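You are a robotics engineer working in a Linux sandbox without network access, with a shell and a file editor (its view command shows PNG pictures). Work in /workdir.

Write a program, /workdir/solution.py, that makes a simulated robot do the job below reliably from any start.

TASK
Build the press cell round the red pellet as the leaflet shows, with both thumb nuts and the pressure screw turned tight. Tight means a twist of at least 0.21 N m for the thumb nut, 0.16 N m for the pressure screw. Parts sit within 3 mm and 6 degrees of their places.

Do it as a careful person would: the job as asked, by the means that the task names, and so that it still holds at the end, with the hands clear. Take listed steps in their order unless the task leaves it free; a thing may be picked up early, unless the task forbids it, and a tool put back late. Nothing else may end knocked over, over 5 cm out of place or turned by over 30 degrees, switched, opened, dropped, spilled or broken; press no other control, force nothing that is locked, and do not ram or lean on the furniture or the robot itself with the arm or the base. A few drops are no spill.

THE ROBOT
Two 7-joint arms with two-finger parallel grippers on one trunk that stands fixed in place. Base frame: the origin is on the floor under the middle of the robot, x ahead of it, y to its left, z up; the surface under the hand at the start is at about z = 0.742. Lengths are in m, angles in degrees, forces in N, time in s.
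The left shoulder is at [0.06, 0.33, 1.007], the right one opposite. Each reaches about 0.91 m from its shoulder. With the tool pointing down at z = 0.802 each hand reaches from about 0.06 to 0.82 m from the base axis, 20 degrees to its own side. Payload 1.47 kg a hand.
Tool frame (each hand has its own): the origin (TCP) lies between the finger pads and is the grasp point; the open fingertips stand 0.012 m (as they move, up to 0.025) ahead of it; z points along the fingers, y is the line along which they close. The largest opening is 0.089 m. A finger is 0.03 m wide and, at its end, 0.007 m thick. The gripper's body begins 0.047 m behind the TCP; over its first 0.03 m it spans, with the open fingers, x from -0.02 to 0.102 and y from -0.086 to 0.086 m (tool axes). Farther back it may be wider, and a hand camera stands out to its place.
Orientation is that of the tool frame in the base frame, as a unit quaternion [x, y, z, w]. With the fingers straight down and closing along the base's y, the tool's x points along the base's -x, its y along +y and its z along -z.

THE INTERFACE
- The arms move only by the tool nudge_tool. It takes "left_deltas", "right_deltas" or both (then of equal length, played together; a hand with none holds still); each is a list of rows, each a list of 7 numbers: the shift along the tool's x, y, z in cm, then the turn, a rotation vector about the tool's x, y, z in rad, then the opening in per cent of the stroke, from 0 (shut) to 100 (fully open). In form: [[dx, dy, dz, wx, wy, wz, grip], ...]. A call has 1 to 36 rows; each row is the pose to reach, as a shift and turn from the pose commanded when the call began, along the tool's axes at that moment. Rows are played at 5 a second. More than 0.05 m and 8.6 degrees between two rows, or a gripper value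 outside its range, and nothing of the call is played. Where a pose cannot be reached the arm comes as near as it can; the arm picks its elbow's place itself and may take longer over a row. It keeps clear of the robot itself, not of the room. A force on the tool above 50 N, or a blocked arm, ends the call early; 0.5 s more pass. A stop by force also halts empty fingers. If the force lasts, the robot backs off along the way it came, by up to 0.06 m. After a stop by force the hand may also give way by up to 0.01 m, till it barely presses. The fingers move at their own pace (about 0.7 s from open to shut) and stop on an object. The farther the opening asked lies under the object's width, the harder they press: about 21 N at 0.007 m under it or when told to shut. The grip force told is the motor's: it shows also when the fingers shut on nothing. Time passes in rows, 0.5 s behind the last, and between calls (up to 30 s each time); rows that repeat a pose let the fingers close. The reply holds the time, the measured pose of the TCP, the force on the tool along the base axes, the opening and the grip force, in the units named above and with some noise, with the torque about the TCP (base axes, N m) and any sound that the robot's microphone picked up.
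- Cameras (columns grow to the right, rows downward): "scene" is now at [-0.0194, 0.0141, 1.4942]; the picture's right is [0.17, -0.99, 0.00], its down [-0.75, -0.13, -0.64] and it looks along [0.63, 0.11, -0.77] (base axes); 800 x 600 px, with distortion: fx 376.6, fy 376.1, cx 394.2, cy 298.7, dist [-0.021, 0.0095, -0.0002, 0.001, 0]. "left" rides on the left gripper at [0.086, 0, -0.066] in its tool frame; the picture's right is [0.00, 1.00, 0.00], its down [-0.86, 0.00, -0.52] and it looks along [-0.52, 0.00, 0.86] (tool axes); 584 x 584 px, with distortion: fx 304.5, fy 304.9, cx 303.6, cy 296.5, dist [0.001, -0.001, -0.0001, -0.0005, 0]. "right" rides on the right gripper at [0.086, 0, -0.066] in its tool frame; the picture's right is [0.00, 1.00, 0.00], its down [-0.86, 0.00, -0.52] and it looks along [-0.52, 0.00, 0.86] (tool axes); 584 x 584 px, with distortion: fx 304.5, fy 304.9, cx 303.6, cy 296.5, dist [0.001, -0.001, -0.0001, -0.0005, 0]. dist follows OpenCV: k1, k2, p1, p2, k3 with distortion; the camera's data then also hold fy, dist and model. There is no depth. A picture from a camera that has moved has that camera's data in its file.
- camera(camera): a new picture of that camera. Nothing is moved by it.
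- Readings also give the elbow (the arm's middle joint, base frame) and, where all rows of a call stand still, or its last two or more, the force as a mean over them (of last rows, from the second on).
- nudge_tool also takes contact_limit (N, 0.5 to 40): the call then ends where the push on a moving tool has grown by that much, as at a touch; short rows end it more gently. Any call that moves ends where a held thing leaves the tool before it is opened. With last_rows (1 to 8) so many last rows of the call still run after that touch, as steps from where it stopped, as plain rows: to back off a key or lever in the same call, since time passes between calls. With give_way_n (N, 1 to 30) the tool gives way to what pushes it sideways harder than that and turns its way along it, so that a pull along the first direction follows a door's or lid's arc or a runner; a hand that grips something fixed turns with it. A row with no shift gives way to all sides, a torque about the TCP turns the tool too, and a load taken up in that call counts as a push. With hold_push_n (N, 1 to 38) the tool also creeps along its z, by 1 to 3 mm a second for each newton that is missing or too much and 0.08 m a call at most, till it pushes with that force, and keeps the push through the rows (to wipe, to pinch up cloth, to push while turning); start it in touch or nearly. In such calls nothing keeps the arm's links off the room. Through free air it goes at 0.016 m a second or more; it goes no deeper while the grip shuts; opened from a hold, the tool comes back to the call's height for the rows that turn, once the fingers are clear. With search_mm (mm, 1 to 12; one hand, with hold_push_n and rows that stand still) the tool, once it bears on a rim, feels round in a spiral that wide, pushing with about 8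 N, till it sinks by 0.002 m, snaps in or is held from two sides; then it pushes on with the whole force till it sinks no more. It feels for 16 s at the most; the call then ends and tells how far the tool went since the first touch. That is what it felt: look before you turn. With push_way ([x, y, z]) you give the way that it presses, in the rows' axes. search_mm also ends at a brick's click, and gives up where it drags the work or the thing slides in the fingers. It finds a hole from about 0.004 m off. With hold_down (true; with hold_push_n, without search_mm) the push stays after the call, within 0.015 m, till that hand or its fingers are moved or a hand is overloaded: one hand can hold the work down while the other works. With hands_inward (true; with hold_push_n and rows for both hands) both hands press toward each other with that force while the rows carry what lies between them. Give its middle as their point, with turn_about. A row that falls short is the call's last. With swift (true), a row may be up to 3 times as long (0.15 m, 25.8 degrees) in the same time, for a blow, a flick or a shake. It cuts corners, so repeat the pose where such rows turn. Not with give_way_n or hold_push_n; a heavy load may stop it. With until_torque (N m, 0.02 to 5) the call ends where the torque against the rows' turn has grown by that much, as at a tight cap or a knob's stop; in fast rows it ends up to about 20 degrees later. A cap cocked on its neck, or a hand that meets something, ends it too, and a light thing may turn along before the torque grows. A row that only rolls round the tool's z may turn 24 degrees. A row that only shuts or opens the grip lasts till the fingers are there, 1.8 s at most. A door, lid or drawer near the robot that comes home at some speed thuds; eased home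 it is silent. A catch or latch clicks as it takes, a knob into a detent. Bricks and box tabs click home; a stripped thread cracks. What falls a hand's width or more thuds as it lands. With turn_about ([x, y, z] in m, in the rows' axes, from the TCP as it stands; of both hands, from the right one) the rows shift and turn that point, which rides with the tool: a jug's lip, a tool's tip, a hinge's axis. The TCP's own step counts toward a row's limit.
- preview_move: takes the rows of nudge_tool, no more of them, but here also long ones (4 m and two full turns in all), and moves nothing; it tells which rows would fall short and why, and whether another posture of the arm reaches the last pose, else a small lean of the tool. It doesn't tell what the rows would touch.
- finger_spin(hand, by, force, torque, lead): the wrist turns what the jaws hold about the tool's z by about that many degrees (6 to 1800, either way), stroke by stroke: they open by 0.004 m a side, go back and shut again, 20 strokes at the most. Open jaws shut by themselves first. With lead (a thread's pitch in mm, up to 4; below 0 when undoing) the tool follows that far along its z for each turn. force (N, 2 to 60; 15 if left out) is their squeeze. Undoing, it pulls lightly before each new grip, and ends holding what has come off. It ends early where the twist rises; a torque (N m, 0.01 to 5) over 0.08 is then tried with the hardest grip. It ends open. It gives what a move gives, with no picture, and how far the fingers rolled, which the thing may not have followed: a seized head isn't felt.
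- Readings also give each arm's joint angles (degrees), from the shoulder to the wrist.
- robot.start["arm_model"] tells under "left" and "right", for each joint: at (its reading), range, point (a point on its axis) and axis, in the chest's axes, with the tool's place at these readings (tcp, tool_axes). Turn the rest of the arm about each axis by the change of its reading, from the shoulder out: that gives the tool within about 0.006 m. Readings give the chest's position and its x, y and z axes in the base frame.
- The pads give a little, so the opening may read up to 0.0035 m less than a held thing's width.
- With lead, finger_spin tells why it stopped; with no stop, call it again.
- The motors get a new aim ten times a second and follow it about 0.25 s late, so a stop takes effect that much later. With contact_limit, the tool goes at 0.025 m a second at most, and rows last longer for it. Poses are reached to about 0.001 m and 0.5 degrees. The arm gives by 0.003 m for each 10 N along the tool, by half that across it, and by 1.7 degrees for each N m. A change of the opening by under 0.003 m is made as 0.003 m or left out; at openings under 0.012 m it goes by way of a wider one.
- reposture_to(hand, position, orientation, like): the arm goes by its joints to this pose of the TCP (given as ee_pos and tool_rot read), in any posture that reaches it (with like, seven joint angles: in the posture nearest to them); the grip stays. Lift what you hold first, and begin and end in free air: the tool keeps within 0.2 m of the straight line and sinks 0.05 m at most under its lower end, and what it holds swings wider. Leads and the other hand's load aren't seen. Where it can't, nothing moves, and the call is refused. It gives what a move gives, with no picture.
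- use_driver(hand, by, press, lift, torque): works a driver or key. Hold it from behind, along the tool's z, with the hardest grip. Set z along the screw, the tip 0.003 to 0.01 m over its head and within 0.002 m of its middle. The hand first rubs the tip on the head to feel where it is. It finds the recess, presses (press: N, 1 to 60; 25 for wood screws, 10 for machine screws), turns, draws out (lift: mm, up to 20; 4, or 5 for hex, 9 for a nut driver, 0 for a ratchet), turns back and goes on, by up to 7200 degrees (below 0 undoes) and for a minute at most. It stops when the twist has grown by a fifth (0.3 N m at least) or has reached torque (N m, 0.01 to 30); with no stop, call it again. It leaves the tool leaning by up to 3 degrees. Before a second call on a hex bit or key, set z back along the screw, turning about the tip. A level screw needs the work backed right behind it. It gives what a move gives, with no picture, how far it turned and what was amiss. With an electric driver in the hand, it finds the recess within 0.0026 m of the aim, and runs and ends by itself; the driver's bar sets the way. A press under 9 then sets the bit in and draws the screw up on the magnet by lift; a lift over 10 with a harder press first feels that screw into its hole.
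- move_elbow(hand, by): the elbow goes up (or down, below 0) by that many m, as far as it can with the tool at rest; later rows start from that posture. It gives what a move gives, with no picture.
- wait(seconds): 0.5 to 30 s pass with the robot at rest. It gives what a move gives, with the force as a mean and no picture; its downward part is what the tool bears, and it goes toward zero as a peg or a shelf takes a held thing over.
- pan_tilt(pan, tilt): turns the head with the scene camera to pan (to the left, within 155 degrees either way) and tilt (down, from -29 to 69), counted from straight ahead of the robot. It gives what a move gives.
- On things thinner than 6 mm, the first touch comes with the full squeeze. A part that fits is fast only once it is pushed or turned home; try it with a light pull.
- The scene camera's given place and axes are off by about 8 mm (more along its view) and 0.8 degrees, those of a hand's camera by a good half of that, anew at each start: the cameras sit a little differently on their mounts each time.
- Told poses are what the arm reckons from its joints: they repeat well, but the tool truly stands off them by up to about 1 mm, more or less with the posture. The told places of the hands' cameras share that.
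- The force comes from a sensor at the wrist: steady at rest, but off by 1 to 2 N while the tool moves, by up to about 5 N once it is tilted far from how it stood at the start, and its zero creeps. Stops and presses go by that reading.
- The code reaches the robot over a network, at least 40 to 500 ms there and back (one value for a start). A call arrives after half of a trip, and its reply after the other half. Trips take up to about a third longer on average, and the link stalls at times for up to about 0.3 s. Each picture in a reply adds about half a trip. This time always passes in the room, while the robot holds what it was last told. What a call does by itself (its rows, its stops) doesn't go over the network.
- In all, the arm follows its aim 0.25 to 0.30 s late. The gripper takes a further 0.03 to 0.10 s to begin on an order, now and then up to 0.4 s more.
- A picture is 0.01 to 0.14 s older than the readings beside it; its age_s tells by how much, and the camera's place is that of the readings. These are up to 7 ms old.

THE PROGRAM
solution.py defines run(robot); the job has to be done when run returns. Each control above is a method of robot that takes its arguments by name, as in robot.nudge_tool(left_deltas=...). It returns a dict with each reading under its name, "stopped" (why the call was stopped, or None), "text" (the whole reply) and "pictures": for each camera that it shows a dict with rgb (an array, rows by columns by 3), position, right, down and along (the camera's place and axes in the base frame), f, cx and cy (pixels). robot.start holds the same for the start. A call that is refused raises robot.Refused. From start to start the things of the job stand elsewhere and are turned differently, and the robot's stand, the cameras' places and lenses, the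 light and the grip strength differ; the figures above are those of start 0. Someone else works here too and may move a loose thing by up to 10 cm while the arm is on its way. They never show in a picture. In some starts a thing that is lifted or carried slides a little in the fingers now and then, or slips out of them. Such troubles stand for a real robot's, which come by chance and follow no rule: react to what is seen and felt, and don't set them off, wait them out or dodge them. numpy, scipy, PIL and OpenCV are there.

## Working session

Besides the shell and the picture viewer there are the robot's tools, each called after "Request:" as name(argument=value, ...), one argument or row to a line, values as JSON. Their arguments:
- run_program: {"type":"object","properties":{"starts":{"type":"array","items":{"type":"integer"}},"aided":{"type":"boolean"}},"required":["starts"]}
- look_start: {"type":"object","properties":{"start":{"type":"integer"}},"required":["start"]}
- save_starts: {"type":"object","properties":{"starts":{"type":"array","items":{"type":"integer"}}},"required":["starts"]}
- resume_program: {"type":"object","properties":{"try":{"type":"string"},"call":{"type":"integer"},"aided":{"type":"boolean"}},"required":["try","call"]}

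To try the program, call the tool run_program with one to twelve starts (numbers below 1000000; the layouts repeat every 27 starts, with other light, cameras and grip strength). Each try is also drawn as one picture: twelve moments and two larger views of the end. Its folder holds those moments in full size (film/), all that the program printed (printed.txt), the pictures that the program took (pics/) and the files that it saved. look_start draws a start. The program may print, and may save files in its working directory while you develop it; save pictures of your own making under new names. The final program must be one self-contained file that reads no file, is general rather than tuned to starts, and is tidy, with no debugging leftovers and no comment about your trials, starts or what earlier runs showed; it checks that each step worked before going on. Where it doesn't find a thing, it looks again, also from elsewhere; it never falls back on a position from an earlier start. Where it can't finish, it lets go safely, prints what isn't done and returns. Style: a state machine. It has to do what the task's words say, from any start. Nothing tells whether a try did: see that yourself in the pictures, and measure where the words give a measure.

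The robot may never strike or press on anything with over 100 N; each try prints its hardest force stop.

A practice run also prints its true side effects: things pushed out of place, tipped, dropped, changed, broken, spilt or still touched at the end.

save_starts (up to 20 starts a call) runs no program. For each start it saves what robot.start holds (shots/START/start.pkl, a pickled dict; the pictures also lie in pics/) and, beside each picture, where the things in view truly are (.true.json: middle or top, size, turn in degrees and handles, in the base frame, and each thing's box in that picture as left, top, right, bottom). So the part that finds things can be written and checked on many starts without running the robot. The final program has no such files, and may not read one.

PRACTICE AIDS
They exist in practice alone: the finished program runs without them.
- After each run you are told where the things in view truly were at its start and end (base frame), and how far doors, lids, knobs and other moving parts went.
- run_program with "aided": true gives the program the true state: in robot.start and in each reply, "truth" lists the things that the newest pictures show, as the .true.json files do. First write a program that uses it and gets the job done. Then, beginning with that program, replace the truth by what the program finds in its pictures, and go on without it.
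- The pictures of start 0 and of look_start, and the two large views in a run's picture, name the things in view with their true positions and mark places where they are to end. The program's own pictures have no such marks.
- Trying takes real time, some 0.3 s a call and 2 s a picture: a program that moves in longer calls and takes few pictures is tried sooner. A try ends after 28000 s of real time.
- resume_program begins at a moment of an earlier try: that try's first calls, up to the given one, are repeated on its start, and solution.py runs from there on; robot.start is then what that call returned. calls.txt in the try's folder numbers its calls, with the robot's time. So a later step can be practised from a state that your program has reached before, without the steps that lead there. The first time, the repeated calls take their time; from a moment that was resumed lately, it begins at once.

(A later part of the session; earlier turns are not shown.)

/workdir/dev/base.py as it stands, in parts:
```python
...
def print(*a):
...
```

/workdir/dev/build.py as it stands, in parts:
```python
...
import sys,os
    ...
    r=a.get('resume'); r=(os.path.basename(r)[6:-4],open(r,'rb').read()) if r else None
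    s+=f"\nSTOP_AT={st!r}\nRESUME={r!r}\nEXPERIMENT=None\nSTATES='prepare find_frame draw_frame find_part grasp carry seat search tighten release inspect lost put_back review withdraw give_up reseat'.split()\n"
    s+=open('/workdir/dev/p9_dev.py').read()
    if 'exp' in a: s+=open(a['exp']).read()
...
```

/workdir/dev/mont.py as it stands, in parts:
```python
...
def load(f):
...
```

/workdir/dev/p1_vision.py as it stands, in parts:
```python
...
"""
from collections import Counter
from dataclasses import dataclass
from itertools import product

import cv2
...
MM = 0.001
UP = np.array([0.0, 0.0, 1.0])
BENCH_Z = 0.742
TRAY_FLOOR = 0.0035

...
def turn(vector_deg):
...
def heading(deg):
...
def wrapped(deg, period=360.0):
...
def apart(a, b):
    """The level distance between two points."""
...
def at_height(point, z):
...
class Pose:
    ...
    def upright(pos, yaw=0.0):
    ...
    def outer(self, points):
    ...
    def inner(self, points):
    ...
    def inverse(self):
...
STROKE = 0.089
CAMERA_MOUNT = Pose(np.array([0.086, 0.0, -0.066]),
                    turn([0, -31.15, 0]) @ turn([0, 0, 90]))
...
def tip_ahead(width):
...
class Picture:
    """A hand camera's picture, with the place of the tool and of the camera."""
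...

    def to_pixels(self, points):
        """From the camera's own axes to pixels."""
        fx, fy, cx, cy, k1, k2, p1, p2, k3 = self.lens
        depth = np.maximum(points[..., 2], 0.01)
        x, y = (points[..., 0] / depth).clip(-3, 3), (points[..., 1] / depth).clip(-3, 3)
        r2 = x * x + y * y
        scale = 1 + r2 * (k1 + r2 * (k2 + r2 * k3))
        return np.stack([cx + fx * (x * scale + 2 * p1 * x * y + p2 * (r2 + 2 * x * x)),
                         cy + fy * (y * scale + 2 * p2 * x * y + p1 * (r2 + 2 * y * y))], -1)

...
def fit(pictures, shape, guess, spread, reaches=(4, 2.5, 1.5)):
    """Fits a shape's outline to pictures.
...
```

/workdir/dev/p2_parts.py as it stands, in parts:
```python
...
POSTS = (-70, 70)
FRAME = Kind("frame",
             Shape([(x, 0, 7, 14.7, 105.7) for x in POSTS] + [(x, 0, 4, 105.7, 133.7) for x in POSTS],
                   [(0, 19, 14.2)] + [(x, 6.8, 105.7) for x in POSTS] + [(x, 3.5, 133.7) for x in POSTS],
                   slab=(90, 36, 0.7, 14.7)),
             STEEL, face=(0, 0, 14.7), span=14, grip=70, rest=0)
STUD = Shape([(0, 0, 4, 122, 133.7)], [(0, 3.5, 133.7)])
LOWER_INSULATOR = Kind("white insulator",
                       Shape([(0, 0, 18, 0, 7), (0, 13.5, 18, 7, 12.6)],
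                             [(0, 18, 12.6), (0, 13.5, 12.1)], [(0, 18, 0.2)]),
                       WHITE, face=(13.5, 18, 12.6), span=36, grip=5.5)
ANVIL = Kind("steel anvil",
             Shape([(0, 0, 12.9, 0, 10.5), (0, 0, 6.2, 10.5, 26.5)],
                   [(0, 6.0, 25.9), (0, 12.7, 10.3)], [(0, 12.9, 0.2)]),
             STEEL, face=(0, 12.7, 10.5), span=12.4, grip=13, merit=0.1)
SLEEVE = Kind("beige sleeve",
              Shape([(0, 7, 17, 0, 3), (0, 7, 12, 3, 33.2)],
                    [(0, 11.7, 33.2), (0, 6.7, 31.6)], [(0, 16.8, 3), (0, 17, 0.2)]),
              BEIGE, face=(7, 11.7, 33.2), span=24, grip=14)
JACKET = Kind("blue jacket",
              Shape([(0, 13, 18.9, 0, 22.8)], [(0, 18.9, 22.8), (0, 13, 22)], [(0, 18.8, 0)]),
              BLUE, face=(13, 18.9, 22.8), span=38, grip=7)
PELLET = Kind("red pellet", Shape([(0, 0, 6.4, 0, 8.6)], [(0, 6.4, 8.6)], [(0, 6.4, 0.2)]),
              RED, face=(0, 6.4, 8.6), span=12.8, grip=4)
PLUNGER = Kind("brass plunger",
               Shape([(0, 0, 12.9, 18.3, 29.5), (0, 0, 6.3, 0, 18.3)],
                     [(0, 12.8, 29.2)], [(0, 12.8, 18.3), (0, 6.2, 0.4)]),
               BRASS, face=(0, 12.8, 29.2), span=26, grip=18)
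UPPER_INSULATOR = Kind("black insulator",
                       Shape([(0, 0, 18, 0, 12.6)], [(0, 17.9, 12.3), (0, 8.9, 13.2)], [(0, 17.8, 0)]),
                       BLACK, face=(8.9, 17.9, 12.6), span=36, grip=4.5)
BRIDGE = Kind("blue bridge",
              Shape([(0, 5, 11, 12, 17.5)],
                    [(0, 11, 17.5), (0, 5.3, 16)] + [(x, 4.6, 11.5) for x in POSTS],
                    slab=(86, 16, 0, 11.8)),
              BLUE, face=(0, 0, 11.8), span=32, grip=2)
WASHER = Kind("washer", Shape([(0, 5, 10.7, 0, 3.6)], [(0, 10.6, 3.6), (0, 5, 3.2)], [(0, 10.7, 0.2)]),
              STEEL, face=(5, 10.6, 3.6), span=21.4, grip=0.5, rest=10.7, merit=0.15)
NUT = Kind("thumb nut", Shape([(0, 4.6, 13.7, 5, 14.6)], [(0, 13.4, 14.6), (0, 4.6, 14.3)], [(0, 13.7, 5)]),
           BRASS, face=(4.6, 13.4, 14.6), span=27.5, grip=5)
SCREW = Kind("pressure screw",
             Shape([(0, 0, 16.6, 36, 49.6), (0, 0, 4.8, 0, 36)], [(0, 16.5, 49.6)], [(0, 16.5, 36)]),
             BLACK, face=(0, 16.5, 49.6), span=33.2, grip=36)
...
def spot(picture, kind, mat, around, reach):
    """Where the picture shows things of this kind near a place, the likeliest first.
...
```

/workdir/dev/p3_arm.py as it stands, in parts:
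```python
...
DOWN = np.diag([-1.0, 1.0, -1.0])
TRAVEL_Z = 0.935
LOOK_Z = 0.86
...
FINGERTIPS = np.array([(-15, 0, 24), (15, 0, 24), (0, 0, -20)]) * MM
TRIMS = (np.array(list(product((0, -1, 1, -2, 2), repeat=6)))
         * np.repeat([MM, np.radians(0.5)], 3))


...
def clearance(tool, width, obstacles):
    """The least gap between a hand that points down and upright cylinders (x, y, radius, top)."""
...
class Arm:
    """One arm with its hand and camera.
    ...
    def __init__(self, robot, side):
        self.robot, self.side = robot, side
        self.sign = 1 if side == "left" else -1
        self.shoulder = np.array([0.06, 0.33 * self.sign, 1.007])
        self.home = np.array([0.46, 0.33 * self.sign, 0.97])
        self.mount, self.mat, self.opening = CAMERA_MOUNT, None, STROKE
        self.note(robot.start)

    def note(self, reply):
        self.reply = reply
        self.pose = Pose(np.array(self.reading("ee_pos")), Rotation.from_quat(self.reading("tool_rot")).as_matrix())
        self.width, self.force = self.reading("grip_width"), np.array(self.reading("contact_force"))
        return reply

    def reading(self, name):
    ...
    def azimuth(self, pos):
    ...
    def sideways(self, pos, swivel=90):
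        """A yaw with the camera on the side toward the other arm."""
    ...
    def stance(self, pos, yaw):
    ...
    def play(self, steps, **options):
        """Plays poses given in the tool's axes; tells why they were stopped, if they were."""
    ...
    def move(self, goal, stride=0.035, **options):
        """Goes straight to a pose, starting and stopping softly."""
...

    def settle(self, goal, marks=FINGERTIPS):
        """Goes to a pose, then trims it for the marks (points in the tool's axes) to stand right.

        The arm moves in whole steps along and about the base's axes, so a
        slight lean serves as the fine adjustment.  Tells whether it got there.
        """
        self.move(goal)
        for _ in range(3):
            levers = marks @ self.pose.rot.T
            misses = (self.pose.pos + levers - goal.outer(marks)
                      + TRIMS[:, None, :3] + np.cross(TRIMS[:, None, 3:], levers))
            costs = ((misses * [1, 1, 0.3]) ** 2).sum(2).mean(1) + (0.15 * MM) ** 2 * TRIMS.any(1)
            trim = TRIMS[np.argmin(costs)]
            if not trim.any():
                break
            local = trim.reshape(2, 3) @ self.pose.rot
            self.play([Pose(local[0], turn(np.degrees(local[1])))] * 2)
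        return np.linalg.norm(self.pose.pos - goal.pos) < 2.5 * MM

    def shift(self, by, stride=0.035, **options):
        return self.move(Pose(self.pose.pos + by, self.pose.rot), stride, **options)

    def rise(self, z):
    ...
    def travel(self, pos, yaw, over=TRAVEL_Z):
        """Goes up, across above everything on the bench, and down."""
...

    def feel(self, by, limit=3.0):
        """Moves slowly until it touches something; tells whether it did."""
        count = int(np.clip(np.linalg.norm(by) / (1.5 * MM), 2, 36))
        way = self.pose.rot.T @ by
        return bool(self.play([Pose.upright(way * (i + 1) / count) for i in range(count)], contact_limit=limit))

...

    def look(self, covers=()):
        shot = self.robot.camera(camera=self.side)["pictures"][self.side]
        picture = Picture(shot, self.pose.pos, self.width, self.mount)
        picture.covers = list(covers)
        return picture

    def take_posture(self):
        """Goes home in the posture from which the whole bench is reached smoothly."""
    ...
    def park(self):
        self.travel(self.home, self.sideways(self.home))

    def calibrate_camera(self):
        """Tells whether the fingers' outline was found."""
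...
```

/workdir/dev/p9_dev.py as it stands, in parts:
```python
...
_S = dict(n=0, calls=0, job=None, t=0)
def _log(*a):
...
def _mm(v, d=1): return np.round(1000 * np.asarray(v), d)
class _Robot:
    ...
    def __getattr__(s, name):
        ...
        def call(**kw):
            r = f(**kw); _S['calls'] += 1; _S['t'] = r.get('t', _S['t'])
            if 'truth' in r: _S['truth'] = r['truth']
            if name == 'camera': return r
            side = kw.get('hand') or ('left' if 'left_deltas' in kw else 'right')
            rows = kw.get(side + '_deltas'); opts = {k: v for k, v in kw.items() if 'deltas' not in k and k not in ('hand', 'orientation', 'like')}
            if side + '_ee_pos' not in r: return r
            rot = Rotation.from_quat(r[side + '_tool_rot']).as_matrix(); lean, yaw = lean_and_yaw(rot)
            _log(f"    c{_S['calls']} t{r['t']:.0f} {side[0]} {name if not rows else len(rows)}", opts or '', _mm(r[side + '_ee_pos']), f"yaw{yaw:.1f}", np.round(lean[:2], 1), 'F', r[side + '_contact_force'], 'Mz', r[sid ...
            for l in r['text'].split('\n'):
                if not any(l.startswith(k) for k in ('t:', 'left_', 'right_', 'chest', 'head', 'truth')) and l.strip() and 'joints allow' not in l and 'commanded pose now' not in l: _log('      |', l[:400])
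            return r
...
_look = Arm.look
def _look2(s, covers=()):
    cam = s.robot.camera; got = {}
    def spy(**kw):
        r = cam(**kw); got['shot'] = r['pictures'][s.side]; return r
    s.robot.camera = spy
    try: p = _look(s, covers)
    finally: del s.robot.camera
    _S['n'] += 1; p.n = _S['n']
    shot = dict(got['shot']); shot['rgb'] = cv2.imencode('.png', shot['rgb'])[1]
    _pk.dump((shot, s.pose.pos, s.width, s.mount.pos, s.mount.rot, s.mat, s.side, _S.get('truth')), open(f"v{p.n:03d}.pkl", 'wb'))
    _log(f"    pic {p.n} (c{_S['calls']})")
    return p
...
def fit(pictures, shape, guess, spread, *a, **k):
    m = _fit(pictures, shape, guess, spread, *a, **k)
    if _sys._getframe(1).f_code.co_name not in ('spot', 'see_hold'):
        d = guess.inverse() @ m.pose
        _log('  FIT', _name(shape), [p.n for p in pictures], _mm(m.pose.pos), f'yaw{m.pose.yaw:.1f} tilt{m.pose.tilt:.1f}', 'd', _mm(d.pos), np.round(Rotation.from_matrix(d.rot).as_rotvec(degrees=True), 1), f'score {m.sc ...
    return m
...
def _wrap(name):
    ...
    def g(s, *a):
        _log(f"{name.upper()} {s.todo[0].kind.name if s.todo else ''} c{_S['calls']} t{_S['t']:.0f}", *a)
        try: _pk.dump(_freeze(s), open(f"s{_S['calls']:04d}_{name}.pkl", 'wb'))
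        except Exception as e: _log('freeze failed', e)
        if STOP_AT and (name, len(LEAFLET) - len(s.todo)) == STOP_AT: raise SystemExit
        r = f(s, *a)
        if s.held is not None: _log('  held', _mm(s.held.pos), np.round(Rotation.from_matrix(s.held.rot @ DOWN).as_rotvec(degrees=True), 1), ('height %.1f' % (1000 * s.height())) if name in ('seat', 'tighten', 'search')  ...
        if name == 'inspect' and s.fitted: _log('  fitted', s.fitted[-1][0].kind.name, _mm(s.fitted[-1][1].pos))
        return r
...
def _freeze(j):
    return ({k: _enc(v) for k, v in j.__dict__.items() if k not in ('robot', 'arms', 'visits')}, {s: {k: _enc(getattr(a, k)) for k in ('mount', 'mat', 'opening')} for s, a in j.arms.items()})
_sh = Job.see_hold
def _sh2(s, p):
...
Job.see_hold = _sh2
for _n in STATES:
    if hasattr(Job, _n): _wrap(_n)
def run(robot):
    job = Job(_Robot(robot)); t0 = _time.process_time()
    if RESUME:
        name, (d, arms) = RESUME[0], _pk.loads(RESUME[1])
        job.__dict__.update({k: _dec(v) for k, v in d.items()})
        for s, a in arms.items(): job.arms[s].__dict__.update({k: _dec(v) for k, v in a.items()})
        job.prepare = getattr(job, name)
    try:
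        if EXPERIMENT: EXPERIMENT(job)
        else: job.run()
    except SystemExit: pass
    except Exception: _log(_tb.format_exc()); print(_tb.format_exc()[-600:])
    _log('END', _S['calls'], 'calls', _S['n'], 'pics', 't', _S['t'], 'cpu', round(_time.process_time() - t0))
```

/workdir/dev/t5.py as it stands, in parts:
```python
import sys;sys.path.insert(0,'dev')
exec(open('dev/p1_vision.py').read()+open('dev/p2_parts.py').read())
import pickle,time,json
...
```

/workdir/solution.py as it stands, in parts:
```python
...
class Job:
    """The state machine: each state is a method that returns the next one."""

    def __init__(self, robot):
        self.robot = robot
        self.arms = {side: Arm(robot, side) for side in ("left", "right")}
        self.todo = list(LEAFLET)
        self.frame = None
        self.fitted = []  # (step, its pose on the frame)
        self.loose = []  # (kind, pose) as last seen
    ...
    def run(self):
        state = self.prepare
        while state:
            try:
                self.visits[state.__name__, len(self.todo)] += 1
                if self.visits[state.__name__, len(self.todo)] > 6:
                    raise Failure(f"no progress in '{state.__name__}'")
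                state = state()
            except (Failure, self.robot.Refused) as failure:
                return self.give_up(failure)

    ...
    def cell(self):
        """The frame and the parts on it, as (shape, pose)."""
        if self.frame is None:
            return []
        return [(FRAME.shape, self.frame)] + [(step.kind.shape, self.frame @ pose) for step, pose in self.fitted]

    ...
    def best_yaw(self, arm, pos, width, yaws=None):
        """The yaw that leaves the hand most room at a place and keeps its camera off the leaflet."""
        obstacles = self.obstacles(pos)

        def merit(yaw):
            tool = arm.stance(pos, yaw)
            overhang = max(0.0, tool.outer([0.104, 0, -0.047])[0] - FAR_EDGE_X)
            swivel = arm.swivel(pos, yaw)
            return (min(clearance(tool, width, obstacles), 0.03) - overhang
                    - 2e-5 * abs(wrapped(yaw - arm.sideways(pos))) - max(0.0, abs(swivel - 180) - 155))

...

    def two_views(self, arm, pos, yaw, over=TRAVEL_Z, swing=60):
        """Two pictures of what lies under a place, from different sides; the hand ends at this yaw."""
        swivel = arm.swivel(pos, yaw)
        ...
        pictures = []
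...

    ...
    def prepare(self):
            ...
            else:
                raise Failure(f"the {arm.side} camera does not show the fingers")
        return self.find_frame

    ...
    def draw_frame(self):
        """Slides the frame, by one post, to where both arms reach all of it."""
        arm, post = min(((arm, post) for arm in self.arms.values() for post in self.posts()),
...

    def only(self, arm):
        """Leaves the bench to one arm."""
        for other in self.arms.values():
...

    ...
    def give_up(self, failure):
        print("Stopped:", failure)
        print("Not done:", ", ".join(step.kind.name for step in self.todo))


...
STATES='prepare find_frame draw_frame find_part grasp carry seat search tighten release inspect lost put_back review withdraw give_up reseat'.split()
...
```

```bash
cd /workdir && cp -r dev dev_bak1 && python3 - <<'E'
import re
p='dev/p3_arm.py'; s=open(p).read()
s=s.replace('''TRIMS = (np.array(list(product((0, -1, 1, -2, 2), repeat=6)))
         * np.repeat([MM, np.radians(0.5)], 3))
''','''TRIMS = (np.array(list(product(*[(0, -1, 1, -2, 2)] * 3, *[(0, -1, 1)] * 3)))
         * np.repeat([MM, np.radians(0.5)], 3))
STILL = Pose.upright([0, 0, 0])


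class Slipped(Exception):
    """The jaws no longer hold their load."""
''')
s=s.replace('''        self.home = np.array([0.46, 0.33 * self.sign, 0.97])
        self.mount, self.mat, self.opening = CAMERA_MOUNT, None, STROKE
''','''        self.home = np.array([0.46, 0.33 * self.sign, 0.97])
        self.mount, self.mat, self.opening = CAMERA_MOUNT, None, STROKE
        self.load = None  # the width of what the jaws hold
''')
s=s.replace('''        self.width, self.force = self.reading("grip_width"), np.array(self.reading("contact_force"))
        return reply
''','''        self.width = self.reading("grip_width")
        if self.load and self.width < self.load - 3 * MM:
            self.load = None
            raise Slipped
        return reply
''')
a=s.index('    def settle('); b=s.index('    def shift(')
s=s[:a]+'''    def settle(self, goal, marks=FINGERTIPS):
        """Goes to a pose, then trims it for the marks (points in the tool's axes) to stand right.

        The arm moves in whole steps along and about the base's axes, so a
        slight lean serves as the fine adjustment.  Tells whether it got there.
        """
        self.move(goal)
        for slack in (0.2 * MM, 0.45 * MM):
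            levers = marks @ self.pose.rot.T
            misses = (self.pose.pos + levers - goal.outer(marks)
                      + TRIMS[:, None, :3] + np.cross(TRIMS[:, None, 3:], levers))
            skews = Rotation.from_matrix(self.pose.rot @ goal.rot.T).as_rotvec() + TRIMS[:, 3:]
            costs = (((misses * [1, 1, 0.3]) ** 2).sum(2).mean(1) + ((0.025 * skews) ** 2).sum(1)
                     + slack ** 2 * TRIMS.any(1))
            trim = TRIMS[np.argmin(costs)]
            if not trim.any():
                break
            local = trim.reshape(2, 3) @ self.pose.rot
            self.play([Pose(local[0], turn(np.degrees(local[1])))] * 2)
        return np.linalg.norm(self.pose.pos - goal.pos) < 2.5 * MM

'''+s[b:]
a=s.index('    def feel('); b=s.index('    def look(')
s=s[:a]+'''    def feel(self, by, limit=3.0, pace=1.0 * MM):
        """Moves slowly until it touches something; tells whether it did."""
        count = int(np.clip(np.linalg.norm(by) / pace, 2, 36))
        way = self.pose.rot.T @ by
        return bool(self.play([Pose.upright(way * (i + 1) / count) for i in range(count)], contact_limit=limit))

    def jaws(self, opening):
        self.opening, self.load = min(opening, STROKE), None
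        self.play([STILL] * 3)

    def take(self, span):
        """Shuts the jaws; tells whether they hold something of that width."""
        self.jaws(0)
        if abs(self.width - span) < 2.5 * MM:
            self.load = self.width
        return self.load is not None

    def spin(self, degrees, torque, pitch):
        """Runs a thread along, stroke by stroke; tells whether the twist rose to the torque."""
        self.load = None
        reply = self.note(self.robot.finger_spin(hand=self.side, by=float(degrees), force=20, torque=torque,
                                                 lead=float(np.sign(degrees) * pitch / MM)))
        self.opening = self.width
        return "torque asked" in (reply["stopped"] or "")

'''+s[b:]
s=s.replace('''        self.travel(self.home, self.sideways(self.home))

    def calibrate''','''        aside = self.home + [-0.03, 0.09 * self.sign, 0]
        self.travel(aside, self.sideways(aside))

    def calibrate''')
open(p,'w').write(s)
p='dev/p2_parts.py'; s=open(p).read()
s=s.replace("span=12.4, grip=13,","span=12.7, grip=13.5,").replace("span=38, grip=7","span=36.7, grip=7").replace("span=14, grip=70","span=14.5, grip=70").replace("span=27.5, grip=5","span=27.2, grip=5")
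open(p,'w').write(s)
E
cat > dev/p4_job.py <<'E'


# --------------------------------------------------------------------- the job

@dataclass(eq=False)
class Step:
    """One picture of the leaflet; heights are those of the part's underside over the bench, in mm."""
    kind: Kind
    side: str  # the tray that it comes from
    guide: Kind  # the part that it goes into or over
    entry: float  # where it first meets its guide
    stop: float  # where the hand sets it down
    seat: float  # where it ends
    x: float = 0.0  # its place along the frame
    pitch: float = 0.0
    torque: float = 0.0

    def __post_init__(self):
        for name in ("entry", "stop", "seat", "x", "pitch"):
            setattr(self, name, getattr(self, name) * MM)


LEAFLET = [Step(LOWER_INSULATOR, "left", FRAME, 15, 12, 12),
           Step(ANVIL, "left", LOWER_INSULATOR, 25, 20.5, 20.5),
           Step(SLEEVE, "left", ANVIL, 47.5, 32, 32),
           Step(JACKET, "left", SLEEVE, 66, 35, 35),
           Step(PELLET, "left", SLEEVE, 66, 62, 48),
           Step(PLUNGER, "left", SLEEVE, 66, 57.5, 57.5),
           Step(UPPER_INSULATOR, "left", PLUNGER, 88, 83, 83),
           Step(BRIDGE, "right", FRAME, 134, 106, 106),
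           *(Step(WASHER, "right", FRAME, 134, 118, 118, x) for x in POSTS),
           *(Step(NUT, "right", FRAME, 134, 128, 122, x, pitch=1.25, torque=0.30) for x in POSTS),
           Step(SCREW, "right", BRIDGE, 124, 118, 96, pitch=1.5, torque=0.24)]
EASIEST_FIRST = [PELLET, JACKET, SLEEVE, LOWER_INSULATOR, UPPER_INSULATOR, PLUNGER, ANVIL,
                 BRIDGE, SCREW, NUT, WASHER]
LOOKOUTS = {"frame": [(0.58, 0.04), (0.50, 0.15), (0.50, -0.08), (0.62, 0.2)],
            "left": [(0.63, 0.31), (0.63, 0.18), (0.63, 0.44), (0.48, 0.3), (0.48, 0.1)],
            "right": [(0.63, -0.18), (0.62, -0.06), (0.63, -0.32), (0.48, -0.25), (0.48, -0.05)]}
# Where a part that meets the rim of its guide is tried next: x and y in mm, yaw in degrees.
OFFSETS = ([(0, 0, 0)] + [0.9 * heading(deg) for deg in (0, 180, 60, 240, 120, 300)]
           + [1.8 * heading(deg) for deg in range(0, 360, 36)])
TWISTS = [(0, 0, 0.5), (0, 0, -0.5)]
EASY_REACH = 0.665
NEAR_POST = np.array([0.43, 0.0, 0.0])
FAR_EDGE_X = 0.77
FINGER_ROOM = 0.012
MOST_VISITS = 6


class Failure(Exception):
    pass


class Job:
    """The state machine: each state is a method that returns the next one."""

    def __init__(self, robot):
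        self.robot = robot
        self.arms = {side: Arm(robot, side) for side in ("left", "right")}
        self.side = "left"  # the arm at work
        self.todo = list(LEAFLET)
        self.frame = None
        self.fitted = []  # (step, its pose on the frame)
        self.loose = []  # (kind, pose) as last seen
        self.decoys = []  # (kind, place) of what only looks like a part
        self.leads = []  # places where the wanted part may lie
        self.part = None  # where that part lies, or lay
        self.held = None  # its pose in the tool's axes
        self.aim = None  # the point of the bench under its place
        self.visits = Counter()

    def run(self):
        state = self.prepare
        while state:
            self.visits[state.__name__, len(self.todo)] += 1
            try:
                if self.visits[state.__name__, len(self.todo)] > MOST_VISITS:
                    raise Failure(f"no progress in '{state.__name__}'")
                state = state()
            except Slipped:
                state = self.lost
            except (Failure, self.robot.Refused) as failure:
                state = self.give_up(failure)

    # ---- what is known

    @property
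    def step(self):
        return self.todo[0]

    @property
    def arm(self):
        return self.arms[self.side]

    def cell(self):
        """The frame and the parts on it, as (shape, pose)."""
        if self.frame is None:
            return []
        return [(FRAME.shape, self.frame)] + [(step.kind.shape, self.frame @ pose) for step, pose in self.fitted]

    def posts(self):
        return [self.frame.outer([x * MM, 0, 0]) for x in POSTS]

    def obstacles(self, besides):
        things = self.cell() + [(kind.shape, pose) for kind, pose in self.loose]
        pillars = [(*pose.outer([x, 0, 0])[:2], radius, pose.pos[2] + top)
                   for shape, pose in things for x, _, radius, _, top in shape.tubes]
        return [pillar for pillar in pillars if apart(pillar, besides) > 0.012]

    def best_yaw(self, pos, width, yaws=None):
        """The yaw that leaves the hand most room at a place and keeps its camera off the leaflet."""
        arm, obstacles = self.arm, self.obstacles(pos)

        def merit(yaw):
            tool = arm.stance(pos, yaw)
            overhang = max(0.0, tool.outer([0.104, 0, -0.047])[0] - FAR_EDGE_X)
            swivel = arm.swivel(pos, yaw)
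            return (min(clearance(tool, width, obstacles), 0.03) - overhang
                    - 2e-5 * abs(wrapped(yaw - arm.sideways(pos))) - max(0.0, abs(swivel - 180) - 155))

        return max(arm.azimuth(pos) + arm.SWIVELS if yaws is None else yaws, key=merit)

    def use(self, side):
        """Leaves the bench to one arm."""
        self.side = side
        self.arms["right" if side == "left" else "left"].park()

    def use_arm_for(self, place):
        """Changes over to the other arm where the one at work would have to stretch."""
        if self.held is None and apart(place, self.arm.shoulder) > EASY_REACH:
            self.use(min(self.arms, key=lambda side: apart(place, self.arms[side].shoulder)))

    def look(self):
        picture = self.arm.look()
        if self.held is not None:
            picture.covers = [(self.step.kind.shape, picture.tool @ self.held)]
        return picture

    def other_yaw(self, pos, yaw):
        swivel = self.arm.swivel(pos, yaw)
        return yaw + (60 if swivel < 90 or 180 < swivel < 270 else -60)

    def two_views(self, pos, yaw, over=TRAVEL_Z):
        """Two pictures of what lies under a place, from different sides; the hand ends at this yaw."""
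        pictures = []
        for angle in (self.other_yaw(pos, yaw), yaw):
            self.arm.travel(pos, angle, over)
            pictures.append(self.look())
        return pictures

    def measure_frame(self, pictures, guess, close=True):
        """Takes the frame's place from the pictures; tells whether they show it near the guess."""
        guess = Pose(at_height(guess.pos, BENCH_Z), guess.rot)
        on_it = [(step.kind.shape, guess @ pose) for step, pose in self.fitted]
        match = fit([picture.behind(on_it) for picture in pictures], FRAME.shape, guess,
                    (4, 4, 0.5, 0, 0, 3), (8, 5, 3, 2, 1.5))
        if match.score > 0.35:
            self.frame = match.pose
        return match.score > 0.35

    # ---- getting ready

    def prepare(self):
        for arm in self.arms.values():
            arm.take_posture()
        for arm in self.arms.values():
            for swivel in (90, 50, 130):
                arm.travel(arm.home, arm.sideways(arm.home, swivel))
                if arm.calibrate_camera():
                    break
            else:
                raise Failure(f"the {arm.side} camera does not show the fingers")
        self.use("left")
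        return self.find_frame

    def find_frame(self):
        arm = self.arm
        for lookout in ([] if self.frame is None else [self.frame.pos]) + LOOKOUTS["frame"]:
            pos = at_height(lookout, 0.98)
            arm.travel(pos, arm.sideways(pos), pos[2])
            for guess in spot(self.look(), FRAME, arm.mat, pos, 0.2)[:1]:
                if self.frame is not None and abs(wrapped(guess.yaw - self.frame.yaw)) > 90:
                    guess = guess @ Pose.upright([0, 0, 0], 180)
                pos = at_height(guess.pos, self.headroom())
                if self.measure_frame(self.two_views(pos, arm.sideways(pos), pos[2]), guess):
                    near = (all(apart(post, self.arms["right"].shoulder) < EASY_REACH for post in self.posts())
                            and apart(self.frame.pos, self.arms["left"].shoulder) < EASY_REACH)
                    if self.held is not None:
                        return self.carry if near else self.put_back
                    return self.find_part if near else self.draw_frame
        return self.find_frame

    def draw_frame(self):
        """Slides the frame, by one post, to where both arms reach all of it."""
        arm, post = min(((arm, post) for arm in self.arms.values() for post in self.posts()),
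                        key=lambda pair: pair[1][0] + 5 * max(0.0, apart(pair[1], pair[0].shoulder) - 0.69))
        self.use(arm.side)
        along = self.frame.inner(post)
        hold = at_height(post, BENCH_Z + FRAME.grip + tip_ahead(FRAME.span))
        yaw = self.best_yaw(hold, 0.05)
        arm.opening = 0.05
        arm.travel(at_height(hold, TRAVEL_Z), yaw)
        if not self.measure_frame([self.look()], self.frame):
            return self.find_frame
        hold = at_height(self.frame.outer(along), hold[2])
        arm.settle(arm.stance(at_height(hold, 0.91), yaw))
        if not arm.feel(hold - arm.pose.pos, 5) and arm.take(FRAME.span):
            corner = np.array([min(hold[0], NEAR_POST[0]), hold[1], hold[2] + 1.5 * MM])
            for goal in (corner, at_height(NEAR_POST, corner[2])):
                arm.move(arm.stance(goal, yaw), 0.008)
            arm.shift(-1.5 * MM * UP)
        arm.jaws(0.05)
        self.frame = Pose(self.frame.pos + at_height(arm.pose.pos - hold, 0), self.frame.rot)
        arm.rise(TRAVEL_Z)
        return self.find_frame

    # ---- fetching a part

    def find_part(self):
        if not self.todo:
            return self.withdraw
        kind = self.step.kind
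        self.use(self.step.side)
        wanted = Counter(step.kind for step in self.todo if step.side == self.step.side)
        last_seen = [pose.pos for other, pose in self.loose if other is kind]
        for lookout in self.leads + last_seen[:1] + LOOKOUTS[self.step.side]:
            pos = at_height(lookout, TRAVEL_Z)
            arm = self.arm
            arm.opening = STROKE
            arm.travel(pos, arm.sideways(pos, 60))
            picture = self.look().behind(self.cell())
            seen = []
            for other in (other for other in EASIEST_FIRST if wanted[other]):
                poses = [pose for pose in spot(picture, other, arm.mat, pos, 0.17)
                         if not any(decoy is other and apart(pose.pos, at) < 0.008 for decoy, at in self.decoys)]
                for pose in poses[:wanted[other]]:
                    seen.append((other, pose))
                    picture.covers.append((other.shape, pose))
            self.loose = seen + [entry for entry in self.loose if entry[0] not in dict(seen) and entry[0] is not kind]
            found = [pose for other, pose in seen if other is kind]
            if found:
                self.part = found[0]
                return self.grasp
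        self.decoys = []
        return self.find_part

    def grasp(self):
        arm, kind = self.arm, self.step.kind
        opening, reach = kind.span + FINGER_ROOM, kind.grip + tip_ahead(kind.span)
        yaws = None if kind.round else [self.part.yaw, self.part.yaw + 180]
        yaw = self.best_yaw(self.part.pos + reach * UP, opening, yaws)
        by_frame = any(apart(self.part.pos, post) < 0.085 for post in self.posts())
        pictures = self.two_views(at_height(self.part.pos, 0.9 if by_frame else LOOK_Z), yaw)
        match = measure_loose([picture.behind(self.cell()) for picture in pictures], kind, self.part)
        if match.score < 0.25:
            self.decoys.append((kind, self.part.pos))
            return self.find_part
        if not kind.round:
            yaw += wrapped(match.pose.yaw - yaw, 180)
        self.part = Pose.upright(match.pose.pos, yaw)
        rot = arm.stance(at_height(self.part.pos, BENCH_Z + 0.085), yaw).rot
        tool = Pose(self.part.pos + reach * UP, rot)
        above = kind.height - kind.grip + 0.008
        arm.opening = opening
        if arm.settle(Pose(tool.pos + above * UP, rot)) and not arm.feel(-above * UP, pace=1.5 * MM):
            arm.settle(tool)
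            if arm.take(kind.span):
                return self.lift
            arm.jaws(opening)
        arm.rise(LOOK_Z)
        return self.find_part

    def lift(self):
        arm, kind = self.arm, self.step.kind
        held = arm.pose.inverse() @ self.part
        self.held = Pose(held.pos * [1, 0, 1], turn([0, lean_of(held), 0]) @ DOWN)
        self.loose = [entry for entry in self.loose if apart(entry[1].pos, self.part.pos) > 0.01]
        self.leads = [self.part.pos]
        arm.shift(0.03 * UP, 0.01)
        if self.part.pos[2] > BENCH_Z + 2 * TRAY_FLOOR and kind is WASHER:
            self.decoys.append((kind, self.part.pos))
        return self.carry

    def see_hold(self, picture):
        """Measures anew how the part sits in the fingers; tells whether it has slid."""
        match = measure_held(picture.bare(), self.step.kind, self.held)
        held = picture.tool.inverse() @ match.pose
        slid = match.score > 0.3 and (np.linalg.norm(held.pos - self.held.pos) > 1.6 * MM
                                      or abs(lean_of(held) - lean_of(self.held)) > 3)
        if slid:
            self.held = held
        return slid

    def lost(self):
        arm = self.arm
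        self.held, self.leads = None, [arm.pose.pos] + self.leads
        arm.rise(TRAVEL_Z)
        arm.jaws(STROKE)
        self.robot.wait(seconds=3)
        return self.find_part

    def put_back(self):
        """Sets the part down where it was taken from."""
        arm, kind = self.arm, self.step.kind
        tool = self.part @ self.held.inverse()
        arm.travel(tool.pos + 0.03 * UP, self.part.yaw, self.headroom())
        arm.settle(Pose(tool.pos + 0.02 * UP, tool.rot))
        arm.feel(-0.028 * UP)
        arm.jaws(kind.span + FINGER_ROOM)
        self.held = None
        arm.rise(TRAVEL_Z)
        return self.find_frame

    # ---- fitting it

    def headroom(self):
        """A height at which the hand, with what it holds, passes over the cell."""
        return TRAVEL_Z if self.held is None else max(TRAVEL_Z, BENCH_Z + FRAME.height + self.held.pos[2] + 0.025)

    def carry(self):
        """Takes the part over its place, and measures that place from close by."""
        arm, step, kind = self.arm, self.step, self.step.kind
        place = self.frame.outer([step.x, 0, step.stop + self.held.pos[2]])
        yaws = None if kind.round else [self.frame.yaw, self.frame.yaw + 180]
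        yaw = self.best_yaw(place, kind.span + FINGER_ROOM, yaws)
        over = self.headroom()
        arm.travel(at_height(place, over), self.other_yaw(place, yaw), over)
        picture = self.look()
        self.see_hold(picture)
        if not self.measure_frame([picture], self.frame):
            return self.find_frame
        hover = max(LOOK_Z, BENCH_Z + step.entry + self.held.pos[2] + 0.035)
        pictures = self.two_views(at_height(self.frame.outer([step.x, 0, 0]), hover), yaw, over)
        self.see_hold(pictures[-1])
        if not self.measure_frame(pictures, self.frame):
            return self.find_frame
        axis = self.frame.outer([step.x, 0, 0])
        guides = [(STUD, Pose.upright(axis))] if step.x else [
            cover for cover in self.cell()[1:] if cover[0] is step.guide.shape]
        for shape, guess in guides:
            others = [cover for cover in self.cell()[1:] if cover[0] is not shape]
            guide = fit([picture.behind(others) for picture in pictures], shape, guess, (2, 2, 1, 0, 0, 0))
            axis = guide.pose.pos if guide.score > 0.25 else guess.pos
        self.aim = Pose.upright(at_height(axis, BENCH_Z), yaw if kind.round else yaw + wrapped(self.frame.yaw - yaw, 180))
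        return self.seat

    def height(self):
        """That of the held part's underside over the bench."""
        return (self.arm.pose @ self.held).pos[2] - BENCH_Z

    def seat(self):
        """Lowers the part by touch; where it meets a rim, lifts it and tries a little aside."""
        arm, step, kind = self.arm, self.step, self.step.kind
        offsets = OFFSETS[:1] + ([] if kind.round else TWISTS) + OFFSETS[1:]
        if self.visits["seat", len(self.todo)] == 1:
            offsets = offsets[:-10]
        marks = [(0, 0, 0)] if kind.round else [(x * MM, 0, 0) for x in POSTS]
        home = step.stop + min(2.6 * MM, (step.entry - step.stop) / 2 + 0.9 * MM)
        for x, y, twist in offsets:
            start = Pose.upright([x * MM, y * MM, step.entry + 4 * MM], twist)
            arm.settle(self.aim @ start @ self.held.inverse(), self.held.outer(marks))
            touched = arm.feel((step.stop - 4 * MM - self.height()) * UP, 3 if kind.round else 2)
            if home < self.height() < step.entry - 5 * MM:
                touched = arm.feel((step.stop - 4 * MM - self.height()) * UP, 6)
            if touched and self.height() < home:
                return self.tighten if step.torque else self.release
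            arm.shift((step.entry + 5 * MM - self.height()) * UP, 0.006)
            if self.see_hold(self.look()) or not touched:
                break
        return self.carry

    def tighten(self):
        arm, step = self.arm, self.step
        axis, drop = (arm.pose @ self.held).pos, self.held.pos[2]
        level = self.height()
        self.held = None
        for _ in range(12):
            before = arm.pose.pos[2]
            tight = arm.spin(np.clip(360 * (level - step.seat) / step.pitch + 180, 180, 1080), step.torque, step.pitch)
            level = max(step.seat - 1 * MM, level + arm.pose.pos[2] - before)
            arm.settle(arm.stance(at_height(axis, BENCH_Z + level + drop), arm.yaw))
            if tight:
                return self.release
        raise Failure(f"the {step.kind.name} does not get tight")

    def release(self):
        arm, step = self.arm, self.step
        self.held = None
        arm.jaws(step.kind.span + FINGER_ROOM)
        arm.shift((step.entry - step.stop + step.kind.height - step.kind.grip + 0.005) * UP, 0.015)
        return self.inspect

    def inspect(self):
        arm, step = self.arm, self.step
        arm.opening = 0.07
        pictures = self.two_views(at_height(arm.pose.pos, max(LOOK_Z, arm.pose.pos[2] + 0.02)), arm.yaw)
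        place = self.aim @ Pose.upright([0, 0, step.seat])
        match = fit([picture.behind(self.cell()) for picture in pictures], step.kind.shape, place,
                    (2, 2, 3, 0, 0, 0 if step.kind.round else 1))
        self.fitted.append((step, self.frame.inverse() @ (match.pose if match.score > 0.3 else place)))
        self.todo.pop(0)
        self.leads = []
        return self.find_part

    # ---- the end

    def withdraw(self):
        for arm in self.arms.values():
            arm.park()

    def give_up(self, failure):
        print("Stopped:", failure)
        print("Not done:", ", ".join(step.kind.name for step in self.todo))
        with suppress(Slipped, self.robot.Refused):
            if self.held is not None:
                self.put_back()
        with suppress(self.robot.Refused):
            self.withdraw()


def run(robot):
    Job(robot).run()
E
python3 - <<'E'
p='/workdir/dev/p1_vision.py'; s=open(p).read()
s=s.replace("from collections import Counter\n","from collections import Counter\nfrom contextlib import suppress\nfrom copy import copy\n")
s=s.replace('''    def to_pixels(self, points):''','''    def bare(self):
        picture = copy(self)
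        picture.covers = []
        return picture

    def behind(self, things):
        """The same picture, with these things (shape, pose) known to hide what lies behind them."""
        picture = copy(self)
        picture.covers = self.covers + things
        return picture

    def to_pixels(self, points):''')
open(p,'w').write(s)
p='/workdir/dev/p3_arm.py'; s=open(p).read()
s=s.replace('''    def look(self, covers=()):
        shot = self.robot.camera(camera=self.side)["pictures"][self.side]
        picture = Picture(shot, self.pose.pos, self.width, self.mount)
        picture.covers = list(covers)
        return picture
''','''    def look(self):
        shot = self.robot.camera(camera=self.side)["pictures"][self.side]
        return Picture(shot, self.pose.pos, self.width, self.mount)
''')
open(p,'w').write(s)
p='/workdir/dev/p2_parts.py'; s=open(p).read()
s+='''

def measure_loose(pictures, kind, guess):
    """Measures a part that stands near a guessed place, on its tray or on the bench."""
    yaw = 0 if kind.round else 3
    free = fit(pictures, kind.shape, guess, (4, 4, 4, 0, 0, yaw), (6, 4, 2.5, 1.5))
    floors = BENCH_Z + np.array([kind.rest, TRAY_FLOOR, 0.0])
    gaps = np.abs(floors - free.pose.pos[2]) - [1 * MM, 0, 0]
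    if gaps.min() > 2 * MM:
        return free
    standing = Pose(at_height(free.pose.pos, floors[np.argmin(gaps)]), free.pose.rot)
    return fit(pictures, kind.shape, standing, (2, 2, 0, 0, 0, yaw), (3, 2, 1.5))


def measure_held(picture, kind, held):
    """Measures a part in the fingers, where it may have slid from the pose that it had."""
    spread = (1, 0.3, 1, 0, 3, 0 if kind.round else 0.5)
    matches = []
    for along, down in product((0, -2.5, 2.5), range(0, 13, 2)):
        slid = Pose(held.pos + np.array([along, 0, down]) * MM, held.rot)
        match = fit([picture], kind.shape, picture.tool @ slid, spread)
        matches.append((match.score - 0.02 * abs(along) - 0.05 * (down > 0), match))
    return max(matches, key=lambda entry: entry[0])[1]


def lean_of(held):
    """How far a held part is turned about the line between the pads."""
    return float(np.degrees(np.arctan2(-held.rot[0, 2], -held.rot[2, 2])))
'''
open(p,'w').write(s)
p='/workdir/dev/p1_vision.py'; s=open(p).read()
s=s.replace("TRAY_FLOOR = 0.0035","TRAY_FLOOR = 0.0037"); open(p,'w').write(s)
p='/workdir/dev/p9_dev.py'; s=open(p).read()
s=s.replace("def _look2(s, covers=()):","def _look2(s):").replace("_look(s, covers)","_look(s)").replace("('spot', 'see_hold')","('spot', 'measure_held')")
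a=s.index('_sh = Job.see_hold'); b=s.index('for _n in STATES')
s=s[:a]+'''_mh = measure_held
def measure_held(p, kind, held):
    m = _mh(p, kind, held); h = p.tool.inverse() @ m.pose
    tr = _S.get('truth'); tr = (tr['things'] if isinstance(tr, dict) else tr) or []
    tt = [(_mm(p.tool.inner(t['centre']) + [0, 0, t['size'][2] / 2]), t['tilt']) for t in tr if kind.name in t['name'] and np.linalg.norm(t['centre'] - p.tool.pos) < 0.055]
    _log('  HOLD', kind.name, p.n, 'was', _mm(held.pos), 'moved', _mm(h.pos - held.pos), 'lean %.1f->%.1f' % (lean_of(held), lean_of(h)), 'score %.2f' % m.score, 'true', *tt)
    return m
_feel = Arm.feel
def _feel2(s, *a, **k):
    j = _S['job']; inseat = _sys._getframe(1).f_code.co_name == 'seat'
    if inseat: e0 = _mm(j.aim.inner((s.pose @ j.held).pos)[:2])
    r = _feel(s, *a, **k)
    if inseat:
        P = j.aim.inverse() @ s.pose @ j.held
        _log('  TRY', j.step.kind.name, 'off', e0, _mm(P.pos[:2]), 'yaw %.1f tilt %.1f' % (P.yaw, P.tilt), 'touch', r, 'h %.1f' % (1000 * j.height()), 'stop', round(1000 * j.step.stop, 1))
    return r
Arm.feel = _feel2
'''+s[b:]
s=s.replace("job = Job(_Robot(robot));","job = _S['job'] = Job(_Robot(robot));")
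s=s.replace("('mount', 'mat', 'opening')","('mount', 'mat', 'opening', 'load')")
s=s.replace(", ('height %.1f' % (1000 * s.height())) if name in ('seat', 'tighten', 'search') else '')",")")
s=s.replace("if s.held is not None: _log('  held'","if s.held is not None and name == 'lift': _log('  held'")
s=s.replace("'joints allow' not in l and","'joints allow' not in l and 'changed by as much' not in l and")
open(p,'w').write(s)
p='/workdir/dev/build.py'; s=open(p).read()
s=s.replace("STATES='prepare","STATES='lift prepare"); open(p,'w').write(s)
E
python3 dev/build.py
```

```text
(no output)
```

Request:
run_program(
  starts=[0],
  aided=true,
)

```text
start 0: the program ran to its end; ended at 1295 s after 534 calls; force stops 0; side effects: none; picture: runs/017_start0/film.png
truly, at the start (base frame, m): press cell frame middle [0.574, 0.082, 0.809], turned 172.0 degrees; white insulator middle [0.57, 0.316, 0.753], turned -88.0 degrees; steel anvil middle [0.63, 0.379, 0.759], turned -88.0 degrees; beige sleeve middle [0.572, 0.254, 0.763], turned -88.0 degrees; blue jacket middle [0.692, 0.381, 0.758], turned -88.0 degrees; red pellet middle [0.632, 0.317, 0.751], turned -88.0 degrees; brass plunger middle [0.696, 0.257, 0.761], turned -88.0 degrees; black insulator middle [0.568, 0.378, 0.753], turned -88.0 degrees; blue bridge middle [0.71, -0.175, 0.755], turned -91.0 degrees; thick washer middle [0.649, -0.112, 0.755], turned -91.0 degrees; thick washer middle [0.648, -0.174, 0.755], turned -91.0 degrees; thumb nut middle [0.591, -0.111, 0.753], turned 89.0 degrees; thumb nut middle [0.59, -0.173, 0.753], turned 89.0 degrees; pressure screw middle [0.647, -0.236, 0.771], turned 89.0 degrees; white clamp tray middle [0.65, -0.174, 0.753], turned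 -91.0 degrees; grey piston tray middle [0.632, 0.317, 0.75], turned -88.0 degrees
truly, at the end (base frame, m): press cell frame middle [0.493, 0.041, 0.809], turned -153.0 degrees; white insulator middle [0.493, 0.041, 0.761], turned -111.0 degrees; beige sleeve middle [0.493, 0.042, 0.792], turned -102.0 degrees; blue jacket middle [0.493, 0.042, 0.791], turned -114.0 degrees; black insulator middle [0.494, 0.043, 0.832], turned -128.0 degrees; blue bridge middle [0.492, 0.041, 0.857], turned -153.0 degrees; thumb nut middle [0.555, 0.073, 0.871], turned 94.0 degrees; thumb nut middle [0.43, 0.01, 0.871], turned 98.0 degrees; pressure screw middle [0.646, -0.235, 0.771], turned 85.0 degrees; grey piston tray middle [0.632, 0.317, 0.75], turned -88.0 degrees; towel middle [0.575, 0.632, 0.759], its own corners [[0.536, 0.56, 0.743], [0.499, 0.655, 0.743], [0.546, 0.778, 0.743], [0.709, 0.601, 0.743]], 34% lying open; blue lab t-shirt middle [0.486, -0.721, 0.781], its own corners (two of the hem, then the upper outer ends) [[0.622, -0.765, 0.742], [0.485, -0.739, 0.741], [0.572, -0.644, 0.743], [0.555, -0.8, 0.741]], the middle of its top edge [0.346, -0.712, 0.749], 13% lying open; white clamp tray middle [0.65, -0.173, 0.753], turned -91.0 degrees
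Stopped: no progress in 'carry'
Not done: pressure screw
```

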